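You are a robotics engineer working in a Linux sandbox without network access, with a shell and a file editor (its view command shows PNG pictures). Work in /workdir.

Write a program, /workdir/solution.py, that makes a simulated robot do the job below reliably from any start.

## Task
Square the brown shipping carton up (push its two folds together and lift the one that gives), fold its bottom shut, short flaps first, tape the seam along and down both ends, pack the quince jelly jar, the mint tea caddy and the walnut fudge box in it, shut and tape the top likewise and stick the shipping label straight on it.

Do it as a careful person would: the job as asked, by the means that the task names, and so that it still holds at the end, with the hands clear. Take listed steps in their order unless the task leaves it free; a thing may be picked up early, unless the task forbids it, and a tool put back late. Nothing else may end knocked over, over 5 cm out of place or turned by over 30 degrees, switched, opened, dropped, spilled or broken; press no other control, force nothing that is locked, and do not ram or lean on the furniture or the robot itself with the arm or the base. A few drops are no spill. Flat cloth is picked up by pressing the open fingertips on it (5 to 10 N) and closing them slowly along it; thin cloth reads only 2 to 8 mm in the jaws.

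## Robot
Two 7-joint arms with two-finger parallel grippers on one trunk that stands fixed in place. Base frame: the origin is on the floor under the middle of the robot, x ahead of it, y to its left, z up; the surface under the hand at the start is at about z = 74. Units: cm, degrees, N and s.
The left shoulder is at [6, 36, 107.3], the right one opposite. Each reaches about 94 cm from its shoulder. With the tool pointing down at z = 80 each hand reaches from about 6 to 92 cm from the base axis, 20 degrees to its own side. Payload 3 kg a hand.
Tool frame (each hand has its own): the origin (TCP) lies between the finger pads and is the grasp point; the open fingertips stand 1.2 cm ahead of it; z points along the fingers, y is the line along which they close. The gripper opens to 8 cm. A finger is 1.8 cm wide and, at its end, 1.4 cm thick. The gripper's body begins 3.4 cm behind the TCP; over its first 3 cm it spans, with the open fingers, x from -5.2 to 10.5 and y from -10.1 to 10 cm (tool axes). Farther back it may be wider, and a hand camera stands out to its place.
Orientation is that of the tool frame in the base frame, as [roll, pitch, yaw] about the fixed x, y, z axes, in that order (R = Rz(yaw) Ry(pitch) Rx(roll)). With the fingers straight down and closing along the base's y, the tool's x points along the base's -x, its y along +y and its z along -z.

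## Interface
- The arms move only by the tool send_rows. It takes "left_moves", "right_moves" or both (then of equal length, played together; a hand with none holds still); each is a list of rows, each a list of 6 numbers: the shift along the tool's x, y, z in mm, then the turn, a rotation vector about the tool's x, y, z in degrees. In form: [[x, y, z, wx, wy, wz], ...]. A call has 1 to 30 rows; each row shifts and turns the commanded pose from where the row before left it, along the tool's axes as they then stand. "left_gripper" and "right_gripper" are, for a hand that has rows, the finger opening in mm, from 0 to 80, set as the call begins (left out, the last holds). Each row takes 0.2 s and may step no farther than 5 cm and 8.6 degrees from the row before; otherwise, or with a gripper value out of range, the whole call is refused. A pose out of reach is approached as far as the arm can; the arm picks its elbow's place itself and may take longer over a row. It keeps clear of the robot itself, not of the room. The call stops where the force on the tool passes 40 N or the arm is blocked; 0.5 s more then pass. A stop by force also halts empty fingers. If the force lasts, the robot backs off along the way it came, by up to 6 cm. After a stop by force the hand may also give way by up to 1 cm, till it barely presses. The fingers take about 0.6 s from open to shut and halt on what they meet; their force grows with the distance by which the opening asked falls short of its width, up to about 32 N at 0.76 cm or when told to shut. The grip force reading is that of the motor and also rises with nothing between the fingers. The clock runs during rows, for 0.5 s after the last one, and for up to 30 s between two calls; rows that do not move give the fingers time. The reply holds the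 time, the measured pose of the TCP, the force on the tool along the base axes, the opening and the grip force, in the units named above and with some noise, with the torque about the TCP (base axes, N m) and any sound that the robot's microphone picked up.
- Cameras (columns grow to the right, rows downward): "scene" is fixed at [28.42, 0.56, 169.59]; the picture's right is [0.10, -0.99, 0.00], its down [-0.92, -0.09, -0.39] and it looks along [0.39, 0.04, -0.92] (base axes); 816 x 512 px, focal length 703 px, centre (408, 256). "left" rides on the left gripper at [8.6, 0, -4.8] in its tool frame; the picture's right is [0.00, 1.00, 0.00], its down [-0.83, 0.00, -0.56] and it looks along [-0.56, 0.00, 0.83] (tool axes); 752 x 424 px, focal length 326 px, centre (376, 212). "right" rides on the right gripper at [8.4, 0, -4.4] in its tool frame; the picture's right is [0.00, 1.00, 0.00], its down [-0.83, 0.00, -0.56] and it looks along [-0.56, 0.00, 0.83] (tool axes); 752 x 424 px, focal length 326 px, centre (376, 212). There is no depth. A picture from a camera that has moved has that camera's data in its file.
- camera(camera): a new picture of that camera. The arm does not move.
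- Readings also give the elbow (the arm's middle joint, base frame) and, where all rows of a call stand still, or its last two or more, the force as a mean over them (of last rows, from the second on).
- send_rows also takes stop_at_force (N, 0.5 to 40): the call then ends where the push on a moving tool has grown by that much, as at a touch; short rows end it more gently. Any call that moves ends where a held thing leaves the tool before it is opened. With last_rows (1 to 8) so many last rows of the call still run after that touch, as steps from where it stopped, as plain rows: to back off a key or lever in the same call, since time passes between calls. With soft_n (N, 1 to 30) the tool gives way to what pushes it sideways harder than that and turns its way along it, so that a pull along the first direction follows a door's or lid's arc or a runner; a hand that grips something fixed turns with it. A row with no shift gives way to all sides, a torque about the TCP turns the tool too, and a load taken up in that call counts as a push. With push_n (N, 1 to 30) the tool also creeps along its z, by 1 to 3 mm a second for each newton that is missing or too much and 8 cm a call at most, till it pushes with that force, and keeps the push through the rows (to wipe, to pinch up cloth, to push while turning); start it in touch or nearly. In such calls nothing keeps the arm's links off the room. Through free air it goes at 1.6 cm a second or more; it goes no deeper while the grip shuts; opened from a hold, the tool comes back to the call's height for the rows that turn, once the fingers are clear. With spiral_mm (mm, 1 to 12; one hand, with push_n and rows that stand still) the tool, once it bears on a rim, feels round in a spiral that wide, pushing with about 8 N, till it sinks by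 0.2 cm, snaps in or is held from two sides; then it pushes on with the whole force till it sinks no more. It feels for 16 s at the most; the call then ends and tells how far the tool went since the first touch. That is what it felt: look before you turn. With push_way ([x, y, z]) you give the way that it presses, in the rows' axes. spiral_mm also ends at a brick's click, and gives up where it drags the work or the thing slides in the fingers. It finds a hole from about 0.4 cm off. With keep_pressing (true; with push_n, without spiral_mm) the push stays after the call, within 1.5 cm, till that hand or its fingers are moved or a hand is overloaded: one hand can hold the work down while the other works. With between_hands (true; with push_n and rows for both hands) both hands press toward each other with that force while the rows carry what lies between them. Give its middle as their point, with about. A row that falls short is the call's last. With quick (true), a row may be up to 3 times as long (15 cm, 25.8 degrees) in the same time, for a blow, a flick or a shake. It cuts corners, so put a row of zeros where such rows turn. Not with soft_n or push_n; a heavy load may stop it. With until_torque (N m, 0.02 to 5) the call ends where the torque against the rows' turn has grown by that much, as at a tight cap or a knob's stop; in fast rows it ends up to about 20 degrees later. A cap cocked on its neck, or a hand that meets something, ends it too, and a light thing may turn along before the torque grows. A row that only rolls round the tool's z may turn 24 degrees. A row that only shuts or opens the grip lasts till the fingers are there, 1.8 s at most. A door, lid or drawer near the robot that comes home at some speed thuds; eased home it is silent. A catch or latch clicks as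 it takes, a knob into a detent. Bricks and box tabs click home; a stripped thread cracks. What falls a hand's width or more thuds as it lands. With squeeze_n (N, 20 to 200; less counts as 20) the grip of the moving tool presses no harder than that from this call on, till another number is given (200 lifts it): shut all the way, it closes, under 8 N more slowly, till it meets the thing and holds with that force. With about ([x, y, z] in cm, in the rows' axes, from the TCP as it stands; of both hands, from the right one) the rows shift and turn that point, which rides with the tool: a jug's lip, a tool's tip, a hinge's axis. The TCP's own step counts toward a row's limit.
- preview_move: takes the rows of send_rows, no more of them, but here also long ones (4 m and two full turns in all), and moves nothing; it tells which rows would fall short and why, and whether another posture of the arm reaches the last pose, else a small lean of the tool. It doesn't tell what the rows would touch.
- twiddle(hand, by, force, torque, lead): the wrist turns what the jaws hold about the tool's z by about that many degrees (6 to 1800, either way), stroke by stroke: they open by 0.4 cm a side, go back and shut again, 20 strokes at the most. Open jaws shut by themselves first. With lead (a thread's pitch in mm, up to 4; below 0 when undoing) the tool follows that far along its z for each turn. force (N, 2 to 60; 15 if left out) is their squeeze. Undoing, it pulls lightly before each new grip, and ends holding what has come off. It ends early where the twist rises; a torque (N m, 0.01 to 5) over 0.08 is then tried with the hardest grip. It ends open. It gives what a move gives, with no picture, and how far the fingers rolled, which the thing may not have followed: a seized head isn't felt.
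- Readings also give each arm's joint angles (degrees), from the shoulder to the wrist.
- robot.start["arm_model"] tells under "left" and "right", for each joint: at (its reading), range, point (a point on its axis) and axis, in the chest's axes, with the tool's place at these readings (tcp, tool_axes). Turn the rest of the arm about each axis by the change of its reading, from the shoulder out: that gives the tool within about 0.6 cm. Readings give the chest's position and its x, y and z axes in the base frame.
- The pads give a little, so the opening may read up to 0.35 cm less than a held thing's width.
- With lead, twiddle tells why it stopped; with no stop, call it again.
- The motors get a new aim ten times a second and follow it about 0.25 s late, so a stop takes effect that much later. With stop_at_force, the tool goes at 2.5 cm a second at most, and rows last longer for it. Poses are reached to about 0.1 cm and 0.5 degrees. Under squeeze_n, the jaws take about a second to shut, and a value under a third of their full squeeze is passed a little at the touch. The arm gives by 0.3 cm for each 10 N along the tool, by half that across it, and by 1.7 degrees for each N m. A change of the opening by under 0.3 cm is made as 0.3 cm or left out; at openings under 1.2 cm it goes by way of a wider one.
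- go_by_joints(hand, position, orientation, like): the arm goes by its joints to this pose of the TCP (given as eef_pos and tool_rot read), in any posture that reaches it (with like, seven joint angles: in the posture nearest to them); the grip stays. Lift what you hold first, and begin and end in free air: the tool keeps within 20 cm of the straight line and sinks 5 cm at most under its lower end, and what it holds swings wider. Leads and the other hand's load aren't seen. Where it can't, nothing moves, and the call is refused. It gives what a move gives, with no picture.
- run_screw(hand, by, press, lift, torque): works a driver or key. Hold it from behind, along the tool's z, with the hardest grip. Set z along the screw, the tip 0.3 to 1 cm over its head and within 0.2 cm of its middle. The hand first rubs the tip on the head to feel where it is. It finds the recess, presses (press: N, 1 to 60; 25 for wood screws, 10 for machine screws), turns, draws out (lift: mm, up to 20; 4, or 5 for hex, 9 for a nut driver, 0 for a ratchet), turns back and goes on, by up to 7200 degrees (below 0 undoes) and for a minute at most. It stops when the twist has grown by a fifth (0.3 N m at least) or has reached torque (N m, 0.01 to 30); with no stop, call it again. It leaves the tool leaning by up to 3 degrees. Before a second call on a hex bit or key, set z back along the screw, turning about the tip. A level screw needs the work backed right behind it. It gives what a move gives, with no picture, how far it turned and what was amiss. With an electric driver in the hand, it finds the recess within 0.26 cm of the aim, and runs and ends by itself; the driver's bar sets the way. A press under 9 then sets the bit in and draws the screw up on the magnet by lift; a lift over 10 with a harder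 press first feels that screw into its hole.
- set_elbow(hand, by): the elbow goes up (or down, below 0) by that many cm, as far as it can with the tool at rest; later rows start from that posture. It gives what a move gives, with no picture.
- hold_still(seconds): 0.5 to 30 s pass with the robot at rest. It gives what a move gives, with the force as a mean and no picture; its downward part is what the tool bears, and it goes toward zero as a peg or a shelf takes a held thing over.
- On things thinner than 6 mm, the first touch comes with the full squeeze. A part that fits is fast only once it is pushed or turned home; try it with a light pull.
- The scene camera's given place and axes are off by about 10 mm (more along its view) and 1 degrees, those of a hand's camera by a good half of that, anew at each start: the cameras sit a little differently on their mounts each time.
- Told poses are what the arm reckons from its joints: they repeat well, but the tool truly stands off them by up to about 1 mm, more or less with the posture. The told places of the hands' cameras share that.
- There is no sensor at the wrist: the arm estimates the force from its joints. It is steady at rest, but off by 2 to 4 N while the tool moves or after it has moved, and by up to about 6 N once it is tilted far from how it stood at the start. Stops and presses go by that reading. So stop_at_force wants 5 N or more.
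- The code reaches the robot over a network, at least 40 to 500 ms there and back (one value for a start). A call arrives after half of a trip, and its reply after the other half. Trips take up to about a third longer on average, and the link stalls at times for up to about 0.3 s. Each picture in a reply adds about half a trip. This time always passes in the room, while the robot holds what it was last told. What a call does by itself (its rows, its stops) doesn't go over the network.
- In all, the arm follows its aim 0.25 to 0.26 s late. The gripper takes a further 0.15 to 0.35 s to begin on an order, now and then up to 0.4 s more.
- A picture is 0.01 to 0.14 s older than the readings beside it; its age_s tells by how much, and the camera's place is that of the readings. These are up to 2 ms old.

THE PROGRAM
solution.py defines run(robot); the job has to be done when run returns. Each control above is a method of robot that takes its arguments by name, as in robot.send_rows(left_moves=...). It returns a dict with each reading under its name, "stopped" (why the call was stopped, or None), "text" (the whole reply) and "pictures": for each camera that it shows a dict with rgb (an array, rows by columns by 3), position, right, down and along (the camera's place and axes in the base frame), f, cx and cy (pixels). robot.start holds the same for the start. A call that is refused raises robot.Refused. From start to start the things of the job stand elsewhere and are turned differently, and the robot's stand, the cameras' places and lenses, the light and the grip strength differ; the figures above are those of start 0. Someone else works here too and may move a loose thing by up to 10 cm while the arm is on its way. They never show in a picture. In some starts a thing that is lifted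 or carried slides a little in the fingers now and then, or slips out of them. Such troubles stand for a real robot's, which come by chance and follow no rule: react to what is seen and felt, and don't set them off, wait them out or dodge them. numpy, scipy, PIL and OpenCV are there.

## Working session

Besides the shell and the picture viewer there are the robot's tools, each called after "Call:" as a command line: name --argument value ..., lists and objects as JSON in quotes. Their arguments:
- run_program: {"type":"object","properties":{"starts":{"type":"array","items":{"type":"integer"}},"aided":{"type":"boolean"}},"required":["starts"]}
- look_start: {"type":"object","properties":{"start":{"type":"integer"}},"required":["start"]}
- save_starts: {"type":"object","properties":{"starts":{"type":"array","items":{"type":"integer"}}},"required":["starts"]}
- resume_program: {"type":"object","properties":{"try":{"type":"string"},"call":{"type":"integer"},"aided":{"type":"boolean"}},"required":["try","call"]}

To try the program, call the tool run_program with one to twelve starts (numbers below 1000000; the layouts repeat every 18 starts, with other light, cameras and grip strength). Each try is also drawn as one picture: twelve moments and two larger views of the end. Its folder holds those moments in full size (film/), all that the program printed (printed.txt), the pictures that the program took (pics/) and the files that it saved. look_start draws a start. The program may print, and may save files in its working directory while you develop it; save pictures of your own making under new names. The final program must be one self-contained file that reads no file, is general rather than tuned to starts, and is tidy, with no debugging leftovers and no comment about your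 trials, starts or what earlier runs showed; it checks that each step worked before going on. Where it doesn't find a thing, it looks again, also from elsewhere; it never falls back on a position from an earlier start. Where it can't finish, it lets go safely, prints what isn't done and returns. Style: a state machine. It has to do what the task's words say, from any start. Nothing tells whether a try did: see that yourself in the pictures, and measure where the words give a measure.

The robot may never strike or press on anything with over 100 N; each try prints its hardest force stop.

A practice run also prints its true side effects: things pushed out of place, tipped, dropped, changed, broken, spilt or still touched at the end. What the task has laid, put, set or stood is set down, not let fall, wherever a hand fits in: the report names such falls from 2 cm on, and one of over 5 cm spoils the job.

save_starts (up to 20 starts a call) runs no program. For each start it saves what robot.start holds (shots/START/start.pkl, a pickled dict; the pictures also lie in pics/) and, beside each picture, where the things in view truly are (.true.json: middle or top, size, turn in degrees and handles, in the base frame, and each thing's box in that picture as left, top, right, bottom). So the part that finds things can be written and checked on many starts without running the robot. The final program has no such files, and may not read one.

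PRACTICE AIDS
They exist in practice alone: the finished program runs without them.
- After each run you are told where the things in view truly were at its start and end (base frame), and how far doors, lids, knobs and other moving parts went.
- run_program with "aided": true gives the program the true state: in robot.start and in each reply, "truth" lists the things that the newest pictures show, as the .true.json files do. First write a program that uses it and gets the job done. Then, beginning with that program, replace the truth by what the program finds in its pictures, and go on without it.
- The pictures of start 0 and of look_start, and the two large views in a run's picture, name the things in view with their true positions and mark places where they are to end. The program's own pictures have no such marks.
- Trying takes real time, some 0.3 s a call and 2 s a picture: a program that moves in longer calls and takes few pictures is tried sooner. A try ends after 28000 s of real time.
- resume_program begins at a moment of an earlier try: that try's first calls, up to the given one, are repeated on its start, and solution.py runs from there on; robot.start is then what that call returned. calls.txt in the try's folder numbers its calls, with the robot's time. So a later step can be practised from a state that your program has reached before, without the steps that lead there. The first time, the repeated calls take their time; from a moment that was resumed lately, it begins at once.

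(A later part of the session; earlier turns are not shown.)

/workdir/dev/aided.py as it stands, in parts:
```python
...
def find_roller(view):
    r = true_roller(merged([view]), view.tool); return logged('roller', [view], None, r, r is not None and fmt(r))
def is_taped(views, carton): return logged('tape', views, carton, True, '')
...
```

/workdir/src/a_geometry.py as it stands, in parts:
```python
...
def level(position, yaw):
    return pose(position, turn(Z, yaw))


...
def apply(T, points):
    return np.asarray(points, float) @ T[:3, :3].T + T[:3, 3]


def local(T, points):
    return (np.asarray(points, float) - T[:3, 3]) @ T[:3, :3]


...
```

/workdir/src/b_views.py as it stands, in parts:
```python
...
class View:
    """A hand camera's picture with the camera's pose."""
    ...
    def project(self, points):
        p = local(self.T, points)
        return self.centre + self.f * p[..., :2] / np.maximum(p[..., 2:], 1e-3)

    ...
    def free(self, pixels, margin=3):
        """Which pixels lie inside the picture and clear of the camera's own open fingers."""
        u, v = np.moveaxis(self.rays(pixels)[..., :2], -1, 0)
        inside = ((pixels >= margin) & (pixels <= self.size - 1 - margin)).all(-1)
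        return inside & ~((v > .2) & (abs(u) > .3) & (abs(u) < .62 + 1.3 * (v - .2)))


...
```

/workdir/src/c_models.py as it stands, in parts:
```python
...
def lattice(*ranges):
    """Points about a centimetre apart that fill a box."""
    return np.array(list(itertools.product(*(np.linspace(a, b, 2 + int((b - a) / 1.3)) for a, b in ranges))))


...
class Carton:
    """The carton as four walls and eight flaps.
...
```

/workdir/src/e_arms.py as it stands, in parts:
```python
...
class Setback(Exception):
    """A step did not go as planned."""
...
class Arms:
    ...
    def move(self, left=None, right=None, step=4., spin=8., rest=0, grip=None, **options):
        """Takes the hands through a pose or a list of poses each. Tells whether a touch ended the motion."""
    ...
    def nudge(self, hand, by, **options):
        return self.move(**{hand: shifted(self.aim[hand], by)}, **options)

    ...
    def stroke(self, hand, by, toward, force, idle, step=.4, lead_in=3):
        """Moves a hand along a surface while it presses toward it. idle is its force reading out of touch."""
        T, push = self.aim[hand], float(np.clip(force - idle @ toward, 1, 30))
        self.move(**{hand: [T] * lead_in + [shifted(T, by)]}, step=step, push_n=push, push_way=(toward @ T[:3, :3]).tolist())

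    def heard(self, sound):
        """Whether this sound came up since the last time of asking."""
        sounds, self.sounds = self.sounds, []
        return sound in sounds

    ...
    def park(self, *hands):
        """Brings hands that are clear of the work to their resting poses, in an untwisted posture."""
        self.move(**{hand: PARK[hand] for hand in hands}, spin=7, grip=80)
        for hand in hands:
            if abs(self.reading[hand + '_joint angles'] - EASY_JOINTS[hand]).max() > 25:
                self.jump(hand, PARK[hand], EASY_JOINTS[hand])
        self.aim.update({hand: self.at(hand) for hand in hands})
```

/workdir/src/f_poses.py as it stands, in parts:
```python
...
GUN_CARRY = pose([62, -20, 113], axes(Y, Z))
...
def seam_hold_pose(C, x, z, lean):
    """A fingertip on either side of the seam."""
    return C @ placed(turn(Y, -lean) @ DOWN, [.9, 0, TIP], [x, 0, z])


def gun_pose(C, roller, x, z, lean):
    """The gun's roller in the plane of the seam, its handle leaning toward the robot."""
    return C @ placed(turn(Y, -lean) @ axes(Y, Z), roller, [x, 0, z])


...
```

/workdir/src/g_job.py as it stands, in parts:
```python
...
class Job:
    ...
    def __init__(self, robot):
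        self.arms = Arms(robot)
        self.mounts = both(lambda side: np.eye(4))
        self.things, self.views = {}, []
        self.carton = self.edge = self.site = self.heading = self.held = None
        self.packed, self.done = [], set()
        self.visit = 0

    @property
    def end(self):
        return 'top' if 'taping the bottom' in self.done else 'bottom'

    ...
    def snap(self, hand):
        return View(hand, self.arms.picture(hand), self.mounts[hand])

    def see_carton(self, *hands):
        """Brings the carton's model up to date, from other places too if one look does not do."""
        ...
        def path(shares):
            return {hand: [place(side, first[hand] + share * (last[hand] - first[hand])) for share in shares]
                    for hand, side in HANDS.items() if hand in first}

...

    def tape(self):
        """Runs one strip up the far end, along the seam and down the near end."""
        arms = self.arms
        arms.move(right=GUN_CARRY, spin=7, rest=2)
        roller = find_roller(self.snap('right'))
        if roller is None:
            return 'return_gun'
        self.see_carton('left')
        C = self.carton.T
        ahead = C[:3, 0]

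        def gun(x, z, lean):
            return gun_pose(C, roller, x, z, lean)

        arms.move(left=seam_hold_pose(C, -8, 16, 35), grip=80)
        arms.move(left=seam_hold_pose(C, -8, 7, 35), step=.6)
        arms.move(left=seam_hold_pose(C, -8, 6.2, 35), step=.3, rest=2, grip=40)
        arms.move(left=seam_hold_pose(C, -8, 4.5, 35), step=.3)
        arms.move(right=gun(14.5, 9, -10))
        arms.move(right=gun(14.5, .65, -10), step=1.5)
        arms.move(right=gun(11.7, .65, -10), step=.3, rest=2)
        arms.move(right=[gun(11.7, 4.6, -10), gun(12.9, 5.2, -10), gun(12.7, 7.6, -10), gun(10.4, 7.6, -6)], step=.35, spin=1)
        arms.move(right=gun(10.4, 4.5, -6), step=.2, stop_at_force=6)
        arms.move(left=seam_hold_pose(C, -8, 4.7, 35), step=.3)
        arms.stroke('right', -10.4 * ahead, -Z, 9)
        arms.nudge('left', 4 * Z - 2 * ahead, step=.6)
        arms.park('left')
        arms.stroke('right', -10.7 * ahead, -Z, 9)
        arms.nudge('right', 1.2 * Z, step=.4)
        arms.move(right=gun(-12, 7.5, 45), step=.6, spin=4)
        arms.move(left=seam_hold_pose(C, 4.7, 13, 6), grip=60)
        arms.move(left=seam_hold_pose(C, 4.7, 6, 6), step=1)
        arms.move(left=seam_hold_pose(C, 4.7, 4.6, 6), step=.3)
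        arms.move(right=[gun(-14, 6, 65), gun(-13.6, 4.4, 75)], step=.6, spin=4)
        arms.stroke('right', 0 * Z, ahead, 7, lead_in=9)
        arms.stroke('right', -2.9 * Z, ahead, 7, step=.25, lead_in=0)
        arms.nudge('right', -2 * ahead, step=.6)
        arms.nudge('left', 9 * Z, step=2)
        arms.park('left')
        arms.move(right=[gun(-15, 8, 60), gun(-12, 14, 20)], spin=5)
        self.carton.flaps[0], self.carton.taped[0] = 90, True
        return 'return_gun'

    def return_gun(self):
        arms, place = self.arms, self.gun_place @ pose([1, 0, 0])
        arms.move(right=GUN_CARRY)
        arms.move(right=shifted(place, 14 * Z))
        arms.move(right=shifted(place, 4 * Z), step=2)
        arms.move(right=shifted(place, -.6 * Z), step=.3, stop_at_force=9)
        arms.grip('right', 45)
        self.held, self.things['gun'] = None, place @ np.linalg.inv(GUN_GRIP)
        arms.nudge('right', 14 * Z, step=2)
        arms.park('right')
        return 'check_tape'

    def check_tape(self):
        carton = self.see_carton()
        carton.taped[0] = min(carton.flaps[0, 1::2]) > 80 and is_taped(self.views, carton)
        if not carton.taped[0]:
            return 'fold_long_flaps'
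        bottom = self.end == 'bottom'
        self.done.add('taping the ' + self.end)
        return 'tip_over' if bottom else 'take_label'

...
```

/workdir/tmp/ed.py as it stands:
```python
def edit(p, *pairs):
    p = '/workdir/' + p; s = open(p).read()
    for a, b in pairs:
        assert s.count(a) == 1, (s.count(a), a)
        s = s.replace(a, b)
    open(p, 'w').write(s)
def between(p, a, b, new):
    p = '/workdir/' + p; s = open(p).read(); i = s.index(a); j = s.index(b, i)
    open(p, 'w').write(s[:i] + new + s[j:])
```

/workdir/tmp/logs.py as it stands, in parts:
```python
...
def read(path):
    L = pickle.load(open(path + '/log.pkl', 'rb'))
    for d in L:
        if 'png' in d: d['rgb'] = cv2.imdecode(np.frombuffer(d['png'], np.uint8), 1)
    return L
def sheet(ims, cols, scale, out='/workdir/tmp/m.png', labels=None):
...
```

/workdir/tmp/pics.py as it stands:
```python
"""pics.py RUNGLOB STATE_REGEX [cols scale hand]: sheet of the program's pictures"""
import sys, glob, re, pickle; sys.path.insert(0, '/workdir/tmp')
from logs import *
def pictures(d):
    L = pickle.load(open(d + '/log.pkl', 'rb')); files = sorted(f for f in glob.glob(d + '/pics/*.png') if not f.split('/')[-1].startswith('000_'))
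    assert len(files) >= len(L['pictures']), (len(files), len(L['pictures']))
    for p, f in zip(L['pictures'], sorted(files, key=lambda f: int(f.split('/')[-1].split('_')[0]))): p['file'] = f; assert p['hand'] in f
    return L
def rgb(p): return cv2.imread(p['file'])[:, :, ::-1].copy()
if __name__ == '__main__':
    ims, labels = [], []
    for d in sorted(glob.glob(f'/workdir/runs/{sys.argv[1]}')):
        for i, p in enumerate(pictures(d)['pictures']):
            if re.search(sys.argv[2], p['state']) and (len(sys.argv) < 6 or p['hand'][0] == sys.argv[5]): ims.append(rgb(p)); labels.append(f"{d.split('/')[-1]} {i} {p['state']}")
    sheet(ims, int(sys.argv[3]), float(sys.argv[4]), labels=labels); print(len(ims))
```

```bash
cd /workdir && awk '/^== tape/{p=1} /^== return_gun/{p=0} p' runs/069_start22/trace.txt | sed -E 's/ q[-0-9,]+ e-?[0-9]+//g' | cut -c1-140
```

```text
== tape 0 after call 99
 #100 255s tape:846  R 61.9,-20.1,113.1 F-3,0,-5 w2.21 
   > roller -16.9,-3.3,0.4
 #102 258s look:539  L 50.9,19.3,115.6 F-1,-0,-1 w8.00 
   > carton ST 59.5,4.1 y0.1 s87 91,53,92,53/0,1,0,0   (guess ST 59.5,4.1 y0.1 s87 91,53,92,53/0,1,0,0)
 #104 260s tape:857  L 51.6,4.1,104.2 F0,2,0 w8.00 
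 #105 264s tape:858  L 51.6,4.0,95.4 F-0,-0,6 w8.00 
 #106 265s tape:859  L 51.6,4.0,94.7 F1,0,7 w3.98 
 #107 267s tape:860  L 51.6,4.0,93.4 F1,-1,15 w3.93 
 #108 270s tape:861  R 80.0,3.8,112.0 F-4,-0,-6 w2.21 
 #109 273s tape:862  R 80.0,3.9,103.5 F-3,-1,-4 w2.21 
 #110 276s tape:863  R 77.4,3.7,103.7 F5,-2,-3 w2.21 rip 
 #111 282s tape:864  R 75.6,3.8,110.8 F-2,-2,-4 w2.21 rip rip 
 #112 284s tape:864  R 74.6,3.8,110.9 F-2,-0,-4 w2.21 
 #113 286s tape:865  R 74.6,3.9,109.8 F-1,-2,-0 w2.21 rip STOP stopped in row 9 (right hand): the force on the tool changed by as much as wa
 #114 287s tape:866  L 51.6,4.0,93.4 F2,-1,12 w3.99 
 #115 294s tape:867  R 64.2,3.8,109.8 F-0,0,7 w2.21 rip rip rip 
 #116 296s tape:868  L 49.6,4.1,96.8 F1,-0,-2 w3.99 
 #117 298s tape:869  L 52.0,31.0,112.9 F-1,-1,0 w8.00 
 #118 305s tape:870  R 53.7,3.7,109.8 F-3,1,5 w2.21 rip rip rip 
 #119 306s tape:871  R 53.6,3.7,110.7 F-1,-1,-6 w2.21 
 #120 312s tape:872  R 37.8,3.6,108.0 F-2,1,-4 w2.21 
 #121 315s tape:873  L 65.0,4.1,100.9 F-1,-1,-1 w5.98 
 #122 317s tape:874  L 65.1,4.2,94.0 F-0,-1,0 w5.98 
 #123 318s tape:875  L 65.2,4.2,93.2 F-2,1,8 w5.98 
 #124 324s tape:876  R 30.4,3.5,98.1 F-2,1,-4 w2.21 
 #125 326s tape:877  R 30.9,3.6,98.2 F-6,-2,-5 w2.21 rip 
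 #126 329s tape:878  R 30.9,3.5,95.4 F-7,0,-4 w2.21 rip rip 
 #127 331s tape:879  R 29.0,3.5,95.4 F-2,-0,-4 w2.21 
 #128 332s tape:880  L 65.1,4.2,101.5 F0,-1,-1 w5.98 
 #129 335s tape:881  L 52.0,31.0,113.1 F1,-2,-1 w8.00 
 #130 338s tape:882  R 44.8,3.8,117.8 F-3,-1,-5 w2.21 snap 
== tape 0 after call 316
 #317 800s tape:846  R 61.9,-20.0,113.0 F-4,0,-4 w2.21 
   > roller -16.8,-3.3,0.1
 #319 803s look:539  L 51.1,19.8,109.0 F-0,-0,-1 w8.00 
   > carton ST 59.7,4.4 y-0.1 s91 90,40,88,40/90,90,90,90   (guess ST 59.7,4.4 y-0.1 s91 90,40,88,40/90,90,90,90)
 #321 806s tape:857  L 51.7,4.4,96.8 F1,0,-0 w8.00 
 #322 810s tape:858  L 51.7,4.3,88.0 F0,-0,5 w8.00 
 #323 811s tape:859  L 51.7,4.4,87.2 F-0,1,6 w3.99 
 #324 813s tape:860  L 51.7,4.3,85.9 F1,3,17 w3.94 
 #325 815s tape:861  R 80.2,4.2,104.5 F-3,1,-5 w2.21 
 #326 817s tape:862  R 80.2,4.4,96.2 F-2,-3,-4 w2.21 
 #327 820s tape:863  R 77.6,4.2,96.2 F3,-1,-5 w2.21 rip 
 #328 827s tape:864  R 75.9,4.3,103.3 F-2,0,-5 w2.21 rip rip 
 #329 828s tape:864  R 74.9,4.3,103.3 F-2,-1,-4 w2.21 
 #330 830s tape:865  R 74.9,4.3,102.3 F-3,-0,-3 w2.21 rip STOP stopped in row 8 (right hand): the force on the tool changed by as much as wa
 #331 831s tape:866  L 51.6,4.3,85.9 F-6,1,14 w4.00 
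 #332 838s tape:867  R 64.5,4.3,102.3 F-0,0,4 w2.21 rip rip rip 
 #333 840s tape:868  L 49.8,4.4,89.4 F-1,-0,-2 w4.00 
 #334 843s tape:869  L 52.0,30.9,112.9 F-1,-1,-1 w8.00 
 #335 849s tape:870  R 53.9,4.3,102.3 F-2,-2,4 w2.21 rip rip rip 
 #336 850s tape:871  R 53.9,4.3,103.2 F-3,-2,-4 w2.21 
 #337 857s tape:872  R 38.1,4.3,100.5 F-3,1,-5 w2.21 
 #338 860s tape:873  L 65.3,4.7,93.6 F-0,-1,-1 w6.00 
 #339 862s tape:874  L 65.4,4.6,86.7 F-1,-0,-0 w6.00 
 #340 864s tape:875  L 65.5,4.6,85.8 F-2,-1,6 w6.01 
 #341 869s tape:876  R 30.8,4.2,90.6 F-2,1,-3 w2.21 
 #342 871s tape:877  R 31.6,4.3,90.6 F-3,-3,-5 w2.21 
 #343 874s tape:878  R 32.5,4.2,87.8 F-5,0,-3 w2.21 
 #344 876s tape:879  R 30.5,4.2,87.8 F-3,0,-5 w2.21 
 #345 878s tape:880  L 65.4,4.6,94.2 F0,0,-1 w6.00 
 #346 881s tape:881  L 52.1,31.0,113.0 F1,-2,-1 w8.00 
 #347 884s tape:882  R 45.1,4.3,110.2 F-4,-2,-5 w2.21 
```

```bash
cd /workdir && cat > tmp/e.py <<'EOF'
exec(open('/workdir/tmp/ed.py').read())
between('src/g_job.py', "    def tape(self):", "    def return_gun(self):", '''    def tape(self):
        """Runs one strip up the far end, along the seam and down the near end. Tape that takes hold is heard to rip."""
        arms = self.arms
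        self.ends_taped = False
        arms.move(right=GUN_CARRY, spin=7, rest=2)
        roller = find_roller(self.snap('right'))
        if roller is None:
            return 'return_gun'
        self.see_carton('left')
        C = self.carton.T
        ahead = C[:3, 0]

        def gun(x, z, lean):
            return gun_pose(C, roller, x, z, lean)

        arms.move(left=seam_hold_pose(C, -8, 16, 35), grip=80)
        arms.move(left=seam_hold_pose(C, -8, 7, 35), step=.6)
        arms.move(left=seam_hold_pose(C, -8, 6.2, 35), step=.3, rest=2, grip=40)
        arms.move(left=seam_hold_pose(C, -8, 4.5, 35), step=.3)
        arms.move(right=gun(14.5, 9, -10))
        for x in (11.7, 11.2, 10.7):
            arms.move(right=gun(14.5, .65, -10), step=1.5)
            arms.heard('rip')
            arms.move(right=gun(x, .65, -10), step=.3, rest=2)
            arms.move(right=gun(x, 4.6, -10), step=.35)
            if arms.heard('rip'):
                break
        else:
            arms.move(right=gun(14.5, 9, -10), step=1)
            raise Setback('the tape did not take hold on the far end')
        arms.move(right=[gun(12.9, 5.2, -10), gun(12.7, 7.6, -10), gun(10.4, 7.6, -6)], step=.35, spin=1, rest=2)
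        idle = arms.force('right')
        arms.move(right=gun(10.4, 4.5, -6), step=.2, stop_at_force=6)
        arms.move(left=seam_hold_pose(C, -8, 4.7, 35), step=.3)
        arms.stroke('right', -10.4 * ahead, -Z, 12.5, idle)
        arms.nudge('left', 4 * Z - 2 * ahead, step=.6)
        arms.park('left')
        arms.stroke('right', -10.7 * ahead, -Z, 12.5, idle)
        arms.nudge('right', 1.2 * Z, step=.4)
        arms.move(right=gun(-12, 7.5, 45), step=.6, spin=4)
        arms.move(left=seam_hold_pose(C, 4.7, 13, 6), grip=60)
        arms.move(left=seam_hold_pose(C, 4.7, 6, 6), step=1)
        arms.move(left=seam_hold_pose(C, 4.7, 4.6, 6), step=.3)
        arms.move(right=gun(-14, 6, 65), step=.6, spin=4)
        for force in (7, 10, 13):
            arms.move(right=gun(-13.6, 4.4, 75), step=.6, spin=4, rest=3)
            idle = arms.force('right')
            arms.heard('rip')
            arms.stroke('right', 0 * Z, ahead, force, idle, lead_in=9)
            arms.stroke('right', -2.9 * Z, ahead, force, idle, step=.25, lead_in=0)
            self.ends_taped = arms.heard('rip')
            arms.nudge('right', -2 * ahead, step=.6)
            if self.ends_taped:
                break
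        arms.nudge('left', 9 * Z, step=2)
        arms.park('left')
        arms.move(right=[gun(-15, 8, 60), gun(-12, 14, 20)], spin=5)
        self.carton.flaps[0], self.carton.taped[0] = 90, True
        return 'return_gun'

''')
edit('src/g_job.py', ("min(carton.flaps[0, 1::2]) > 80 and is_taped(self.views, carton)", "self.ends_taped and min(carton.flaps[0, 1::2]) > 80 and is_taped(self.views, carton)"),
 ("        self.visit = 0\n", "        self.visit, self.ends_taped = 0, False\n"))
EOF
python3 tmp/e.py && python3 build.py aided && cat tmp/mockall.sh && bash tmp/mockall.sh 2>&1 | tail -5
```

```text
aided 1211 lines
cd /workdir; (python3 -W ignore tmp/mock.py 0 1 2 3 4 5 6 7 8 > tmp/o1.txt 2>&1 & python3 -W ignore tmp/mock.py 9 10 11 12 13 14 15 16 17 > tmp/o2.txt 2>&1; wait); cat tmp/o1.txt tmp/o2.txt
13 site [63.7 -6. ] [-6.   0.3] 1.8 2 
14 site [ 63.7 -11. ] [-3.   2.3] 1.1 2 
15 site [68.7 -6. ] [-9.   2.6] 1.6 2 
16 site [68.7 -1. ] [-3.   1.3] 1.8 2 
17 site [68.7  9. ] [-9.   1.7] 1.6 2 
```

```bash
cd /workdir && cat tmp/vis.py tmp/logs.py | head -80; python3 - <<'EOF'
import sys; sys.path.insert(0,'/workdir/tmp')
from pics import *
L = pictures('/workdir/runs/069_start22')
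for i,p in enumerate(L['pictures']): print(i, p['hand'][0], p['state'], end=' | ')
print()
print([(f['kind'], f['views']) for f in L['finds']])
EOF
python3 tmp/pics.py 069_start22 survey 3 0.7
```

```text
import sys, time; sys.path.insert(0,'/workdir/tmp')
from logs import *
import glob
for f in sorted(glob.glob('/workdir/src/[a-c]*.py')): exec(open(f).read())
MM=pickle.load(open('/workdir/tmp/mounts.pkl','rb'))
def ortho(v,F,rx,ry,k,step=1):
    A,B=np.meshgrid(np.arange(*rx,1/k),np.arange(*ry,1/k))
    uv=v.project(apply(F,np.dstack([A,B,0*A]))).astype(np.float32)
    im=cv2.remap(v.rgb,uv[...,0],uv[...,1],cv2.INTER_CUBIC)
    im=np.uint8(255*(im/255)**.75)
    for x in range(math.ceil(rx[0]),math.ceil(rx[1])):
        for y in range(math.ceil(ry[0]),math.ceil(ry[1])):
            if x%step==0 and y%step==0: cv2.circle(im,(int((x-rx[0])*k),int((y-ry[0])*k)),1 if x%5 or y%5 else 2,(0,255,255) if x or y else (255,0,255),-1)
    return im
import pickle, cv2, numpy as np, glob
def read(path):
    L = pickle.load(open(path + '/log.pkl', 'rb'))
    for d in L:
        if 'png' in d: d['rgb'] = cv2.imdecode(np.frombuffer(d['png'], np.uint8), 1)
    return L
def sheet(ims, cols, scale, out='/workdir/tmp/m.png', labels=None):
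    ims = [cv2.resize(i, None, fx=scale, fy=scale, interpolation=cv2.INTER_AREA if scale < 1 else cv2.INTER_CUBIC)[:, :, ::-1].copy() for i in ims]
    h = max(i.shape[0] for i in ims); w = max(i.shape[1] for i in ims)
    M = np.zeros((h * -(-len(ims) // cols), w * cols, 3), np.uint8)
    for k, i in enumerate(ims):
        if labels: cv2.putText(i, str(labels[k]), (3, 12), 0, .42, (0, 255, 255))
        M[k // cols * h:k // cols * h + i.shape[0], k % cols * w:k % cols * w + i.shape[1]] = i
    cv2.imwrite(out, M)
0 l survey | 1 r survey | 2 l survey | 3 r survey | 4 l survey | 5 r survey | 6 l survey | 7 r survey | 8 l lay_out | 9 r lay_out | 10 l lay_out | 11 r lay_out | 12 l check_square | 13 r check_square | 14 l fold_short_flaps | 15 r fold_short_flaps | 16 l fold_short_flaps | 17 r fold_short_flaps | 18 l fold_long_flaps | 19 r fold_long_flaps | 20 l fold_long_flaps | 21 r fold_long_flaps | 22 r take_gun | 23 r tape | 24 l tape | 25 l check_tape | 26 r check_tape | 27 l stand_up | 28 r stand_up | 29 l spread_flaps | 30 r spread_flaps | 31 l spread_flaps | 32 r spread_flaps | 33 l spread_flaps | 34 r spread_flaps | 35 l pick_gift | 36 r put_gift | 37 l check_gift | 38 r check_gift | 39 l pick_gift | 40 l pick_gift | 41 l pick_gift | 42 r put_gift | 43 l check_gift | 44 r check_gift | 45 l pick_gift | 46 r put_gift | 47 l check_gift | 48 r check_gift | 49 l raise_flaps | 50 r raise_flaps | 51 l fold_short_flaps | 52 r fold_short_flaps | 53 l fold_short_flaps | 54 r fold_short_flaps | 55 l fold_short_flaps | 56 r fold_short_flaps | 57 l fold_long_flaps | 58 r fold_long_flaps | 59 l fold_long_flaps | 60 r fold_long_flaps | 61 r take_gun | 62 r tape | 63 l tape | 64 l check_tape | 65 r check_tape | 66 r take_label | 67 l stick_label | 68 l smooth_label | 69 r smooth_label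 | 70 l check_label | 71 r check_label | 
[('carton', [0, 1, 2, 3, 4, 5, 6, 7]), ('mailing board', [0, 1, 2, 3, 4, 5, 6, 7]), ('gift board', [0, 1, 2, 3, 4, 5, 6, 7]), ('label', [0, 1, 2, 3, 4, 5, 6, 7]), ('gun', [0, 1, 2, 3, 4, 5, 6, 7]), ('jar', [0, 1, 2, 3, 4, 5, 6, 7]), ('caddy', [0, 1, 2, 3, 4, 5, 6, 7]), ('fudge', [0, 1, 2, 3, 4, 5, 6, 7]), ('carton', [8, 9]), ('carton', [10, 11]), ('carton', [12, 13]), ('carton', [14, 15]), ('carton', [16, 17]), ('carton', [18, 19]), ('carton', [20, 21]), ('gun', [22]), ('roller', [23]), ('carton', [24]), ('carton', [25, 26]), ('tape', [25, 26]), ('carton', [27, 28]), ('carton', [29, 30]), ('carton', [31, 32]), ('carton', [33, 34]), ('jar', [35]), ('carton', [36]), ('carton', [37, 38]), ('caddy', [39]), ('caddy', [40]), ('caddy', [41]), ('carton', [42]), ('carton', [43, 44]), ('fudge', [45]), ('carton', [46]), ('carton', [47, 48]), ('carton', [49, 50]), ('carton', [51, 52]), ('carton', [53, 54]), ('carton', [55, 56]), ('carton', [57, 58]), ('carton', [59, 60]), ('gun', [61]), ('roller', [62]), ('carton', [63]), ('carton', [64, 65]), ('tape', [64, 65]), ('label', [66]), ('carton', [67]), ('carton', [68, 69]), ('stuck', [68, 69]), ('carton', [70, 71]), ('stuck', [70, 71])]
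8
```

View /workdir/tmp/m.png

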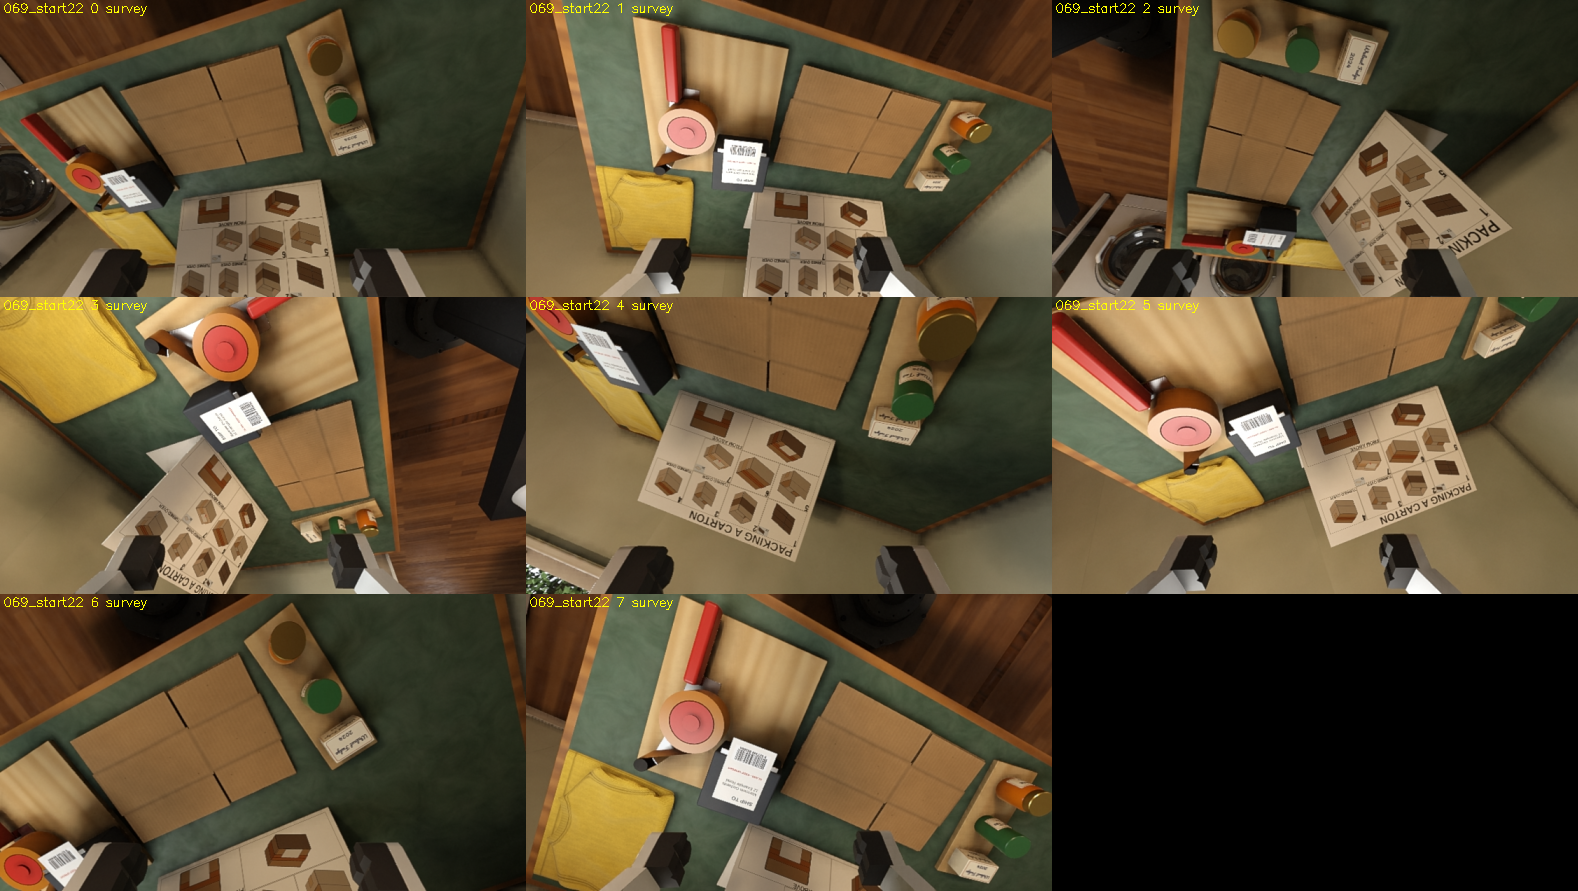

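```bash
cd /workdir && cat > tmp/data.py <<'EOF'
import sys, time, glob, os; sys.path.insert(0, '/workdir/tmp')
from pics import *
for f in sorted(glob.glob('/workdir/src/[a-f]*.py')): exec(compile(open(f).read(), f, 'exec'))
exec(open('/workdir/dev/truth.py').read())
RUNS = sorted(glob.glob('/workdir/runs/067_start*') + glob.glob('/workdir/runs/069_start*'))
def load(d):
    if not d.startswith('/'): d = '/workdir/runs/' + d
    return pictures(d)
def view(L, i):
    p = L['pictures'][i]; v = View(p['hand'], dict(p, rgb=rgb(p)), L['mounts'][p['hand']]); v.truth, v.tool, v.index = p['truth'], p['tool'], i
    return v
def carton_of(d):
    if d is None: return None
    c = Carton([0, 0], 0, True); vars(c).update(copy.deepcopy(d)); return c
EOF
python3 - <<'EOF'
exec(open('/workdir/tmp/data.py').read())
ims=[];labs=[]
for d in RUNS:
    L=load(d)
    k=4
    A,B=np.meshgrid(np.arange(60,-60,-1/k),np.arange(105,38,-1/k))
    st=[]
    for i in range(8):
        v=view(L,i); uv=v.project(np.dstack([B,A,0*A+75.2])).astype(np.float32)
        im=cv2.remap(v.rgb,uv[...,0],uv[...,1],cv2.INTER_LINEAR).astype(float); im[~v.free(uv)]=np.nan; st.append(im)
    import warnings; warnings.simplefilter('ignore')
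    ims.append(np.uint8(np.nan_to_num(np.nanmedian(st,0)))); labs.append(d[-11:])
sheet(ims,4,.9,labels=labs)
EOF
```

```text
(no output)
```

View /workdir/tmp/m.png

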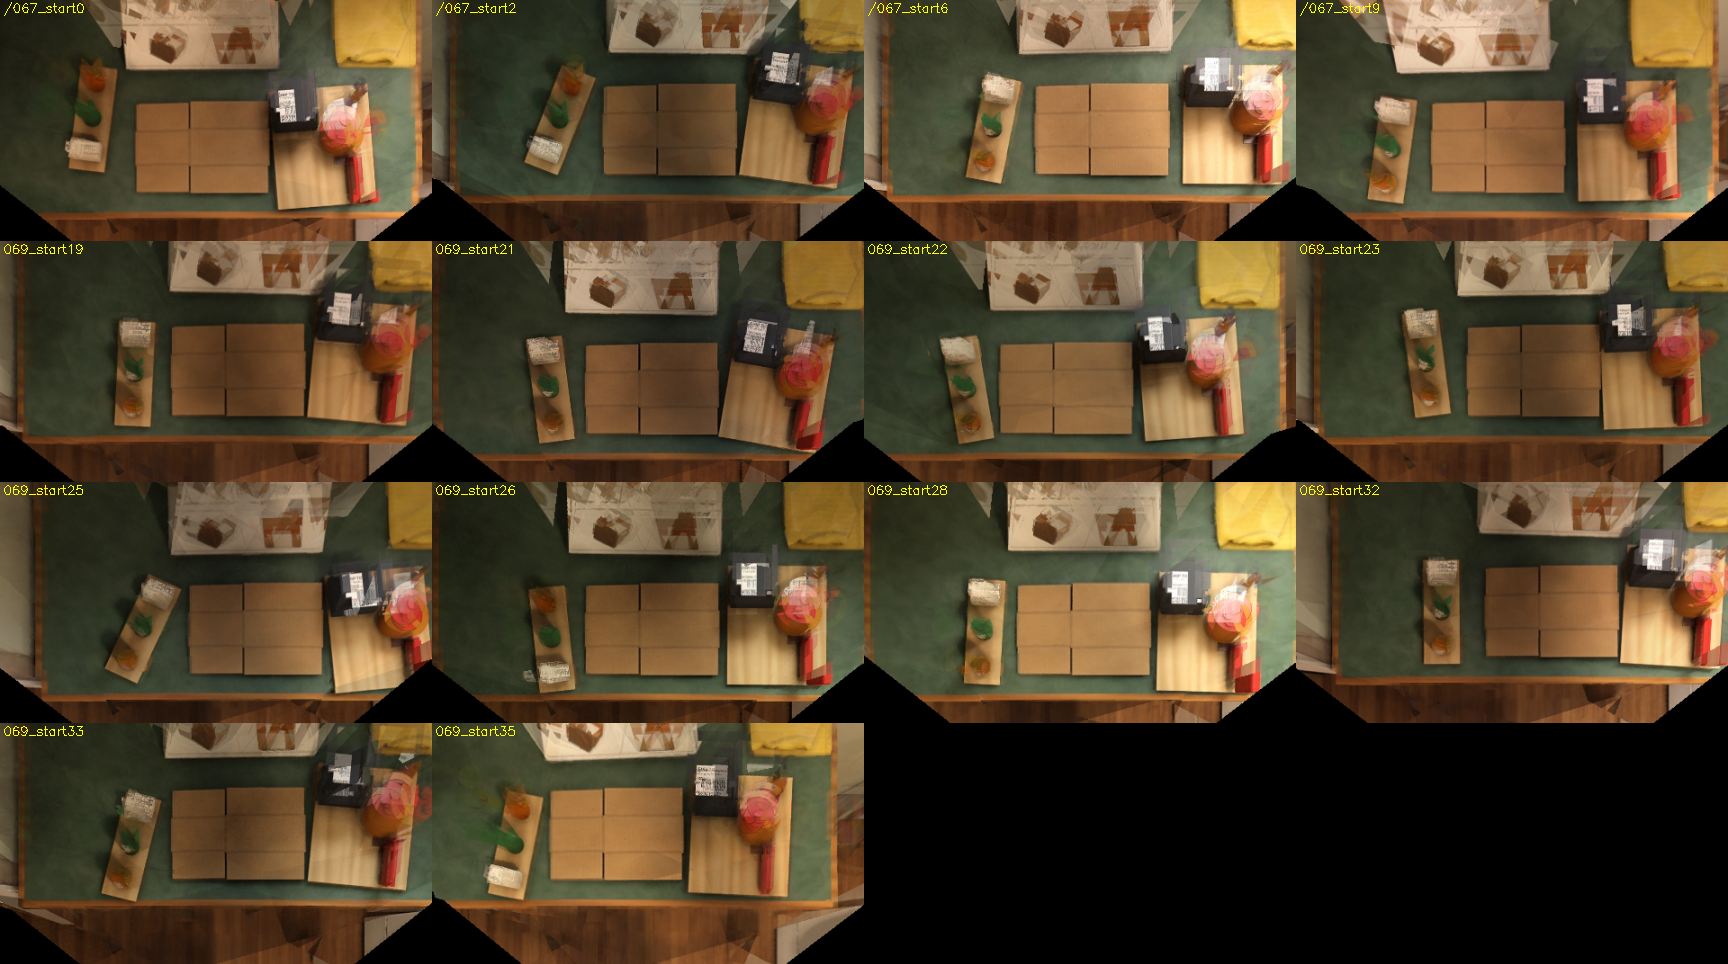

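```bash
cd /workdir && cat > tmp/col.py <<'EOF'
exec(open('/workdir/tmp/data.py').read())
S = collections.defaultdict(list)
def col(v, P):
    uv = v.project(P); ok = v.free(uv) & (local(v.T, P)[:, 2] > 3)
    if ok.mean() < .8: return None
    c = np.median(v.rgb[np.int32(uv[ok, 1]), np.int32(uv[ok, 0])], 0); l = np.log(c + 10.)
    return l[0] - l[1], l[2] - l[1], l[1]
PATCH = {'jar': ((-1.5, 1.5), (-1.5, 1.5), 8.3), 'caddy': ((-1.5, 1.5), (-1.5, 1.5), 8.7), 'fudge': ((-2, 2), (-3.3, 3.3), 5.2), 'label': ((-5, 5), (-3.3, 3.3), 8.7),
   'gun': ((-14, -4), (-2.1, -1.3), 5.6), 'gift board': ((-14, 14), (-4.5, 4.5), 1.2), 'mailing board': ((-16, 16), (-13, 13), 1.2)}
for d in RUNS:
    L = load(d)
    for f in L['finds']:
        vs = [view(L, i) for i in f['views']]
        for v in vs:
            k = f['kind']; tag = '' if f['state'] == 'survey' else ' near'
            if k in PATCH and f['out'] is not None:
                a, b, h = PATCH[k]; c = col(v, apply(f['out'], lattice(a, b, (h, h))))
                if c: S[k + tag].append(c)
                if k == 'gun':
                    c = col(v, apply(f['out'], lattice((1.8, 5.8), (-1, 3), (6.6, 6.6))))
                    if c: S['hub' + tag].append(c)
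            if k == 'carton' and f['out'] is not None:
                c0 = carton_of(f['out']); c = col(v, apply(c0.T, lattice((-9, 9), (-5, 5), (-4, 4))) if c0.skew > 30 else apply(level([*c0.place, 74.7], c0.yaw), lattice((-10, 10), (-15, 15), (0, 0))))
                if c: S['card' + tag].append(c)
                if not tag:
                    c = col(v, apply(level([*c0.place, 74], 0), lattice((-16, -14), (-15, 15), (0, 0))))
                    if c: S['mat'].append(c)
for k, a in sorted(S.items()):
    a = np.array(a); print('%-20s %3d' % (k, len(a)), *['[%5.2f %5.2f %5.2f]' % tuple(np.percentile(a[:, i], (2, 50, 98))) for i in range(3)])
EOF
python3 tmp/col.py; python3 tmp/pics.py 069_start22 'square|fold_|stand|spread|raise|check_tape' 6 0.4
```

```text
caddy                 93 [-0.55 -0.46 -0.32] [-0.68 -0.61 -0.46] [ 4.14  4.38  4.78]
caddy near            14 [-0.54 -0.50 -0.42] [-0.69 -0.64 -0.55] [ 4.24  4.38  4.71]
card                  84 [ 0.27  0.33  0.39] [-0.53 -0.46 -0.39] [ 4.11  4.55  5.01]
card near            748 [ 0.14  0.35  0.46] [-0.63 -0.47 -0.21] [ 3.22  4.25  5.04]
fudge                 86 [ 0.06  0.13  0.23] [-0.25 -0.19 -0.14] [ 4.94  5.20  5.50]
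fudge near            15 [ 0.08  0.12  0.19] [-0.24 -0.19 -0.16] [ 5.08  5.24  5.50]
gift board            67 [ 0.24  0.30  0.45] [-0.59 -0.50 -0.43] [ 4.35  4.61  4.93]
gun                   39 [ 0.69  1.14  1.35] [-0.32 -0.20 -0.07] [ 3.82  4.25  4.75]
gun near               1 [ 0.92  0.92  0.92] [-0.12 -0.12 -0.12] [ 4.48  4.48  4.48]
hub                   74 [ 0.25  1.00  1.36] [-0.32 -0.12  0.04] [ 3.78  4.28  5.33]
hub near              26 [ 0.28  0.57  1.00] [-0.10 -0.05  0.09] [ 4.00  4.72  5.30]
jar                   81 [ 0.22  0.31  0.38] [-0.93 -0.80 -0.73] [ 3.99  4.34  4.99]
jar near              13 [ 0.25  0.32  0.39] [-0.89 -0.78 -0.71] [ 4.24  4.74  4.98]
label                 81 [ 0.00  0.04  0.12] [-0.12 -0.05  0.00] [ 5.28  5.48  5.58]
label near            13 [ 0.00  0.05  0.12] [-0.11 -0.06  0.00] [ 5.21  5.46  5.58]
mailing board         55 [ 0.21  0.38  0.50] [-0.55 -0.43 -0.25] [ 4.48  4.79  5.33]
mat                   81 [-0.18 -0.10 -0.03] [-0.33 -0.26 -0.17] [ 3.77  4.41  4.78]
34
```

View /workdir/tmp/m.png

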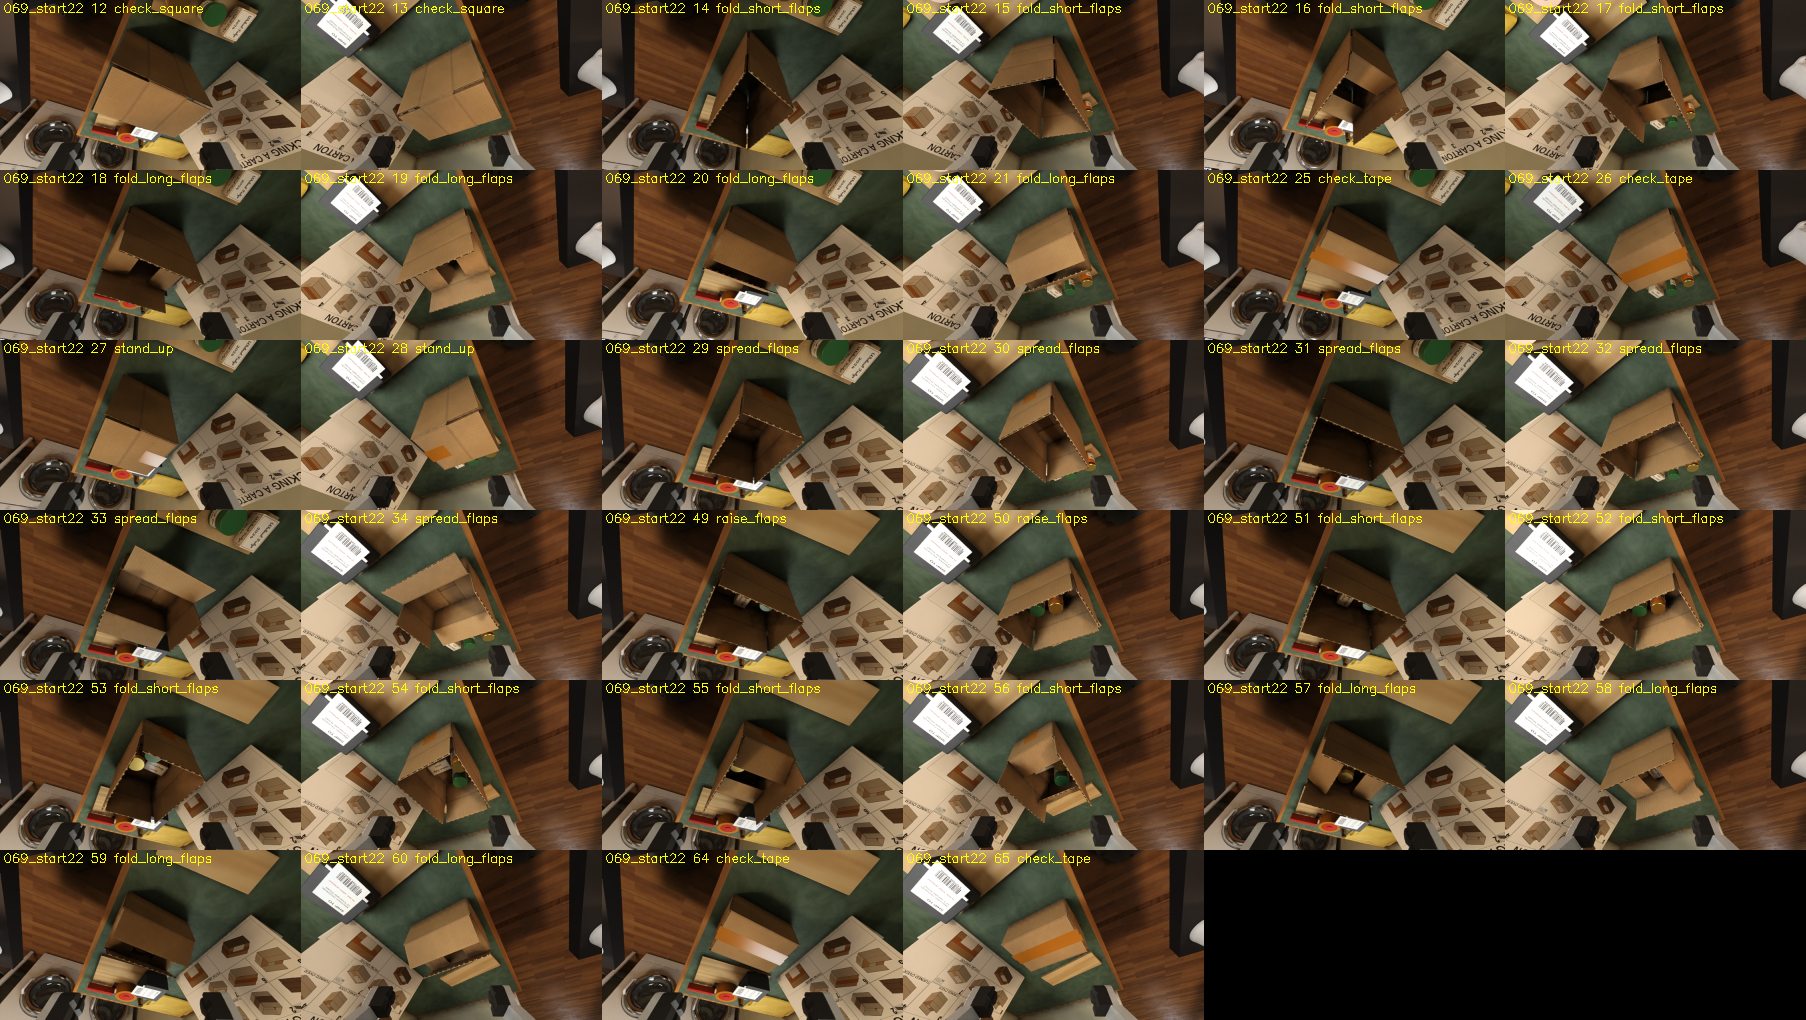

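```bash
cd /workdir && python3 tmp/pics.py 069_start22 'take_gun|^tape|_gift|label' 5 0.5
```

```text
26
```

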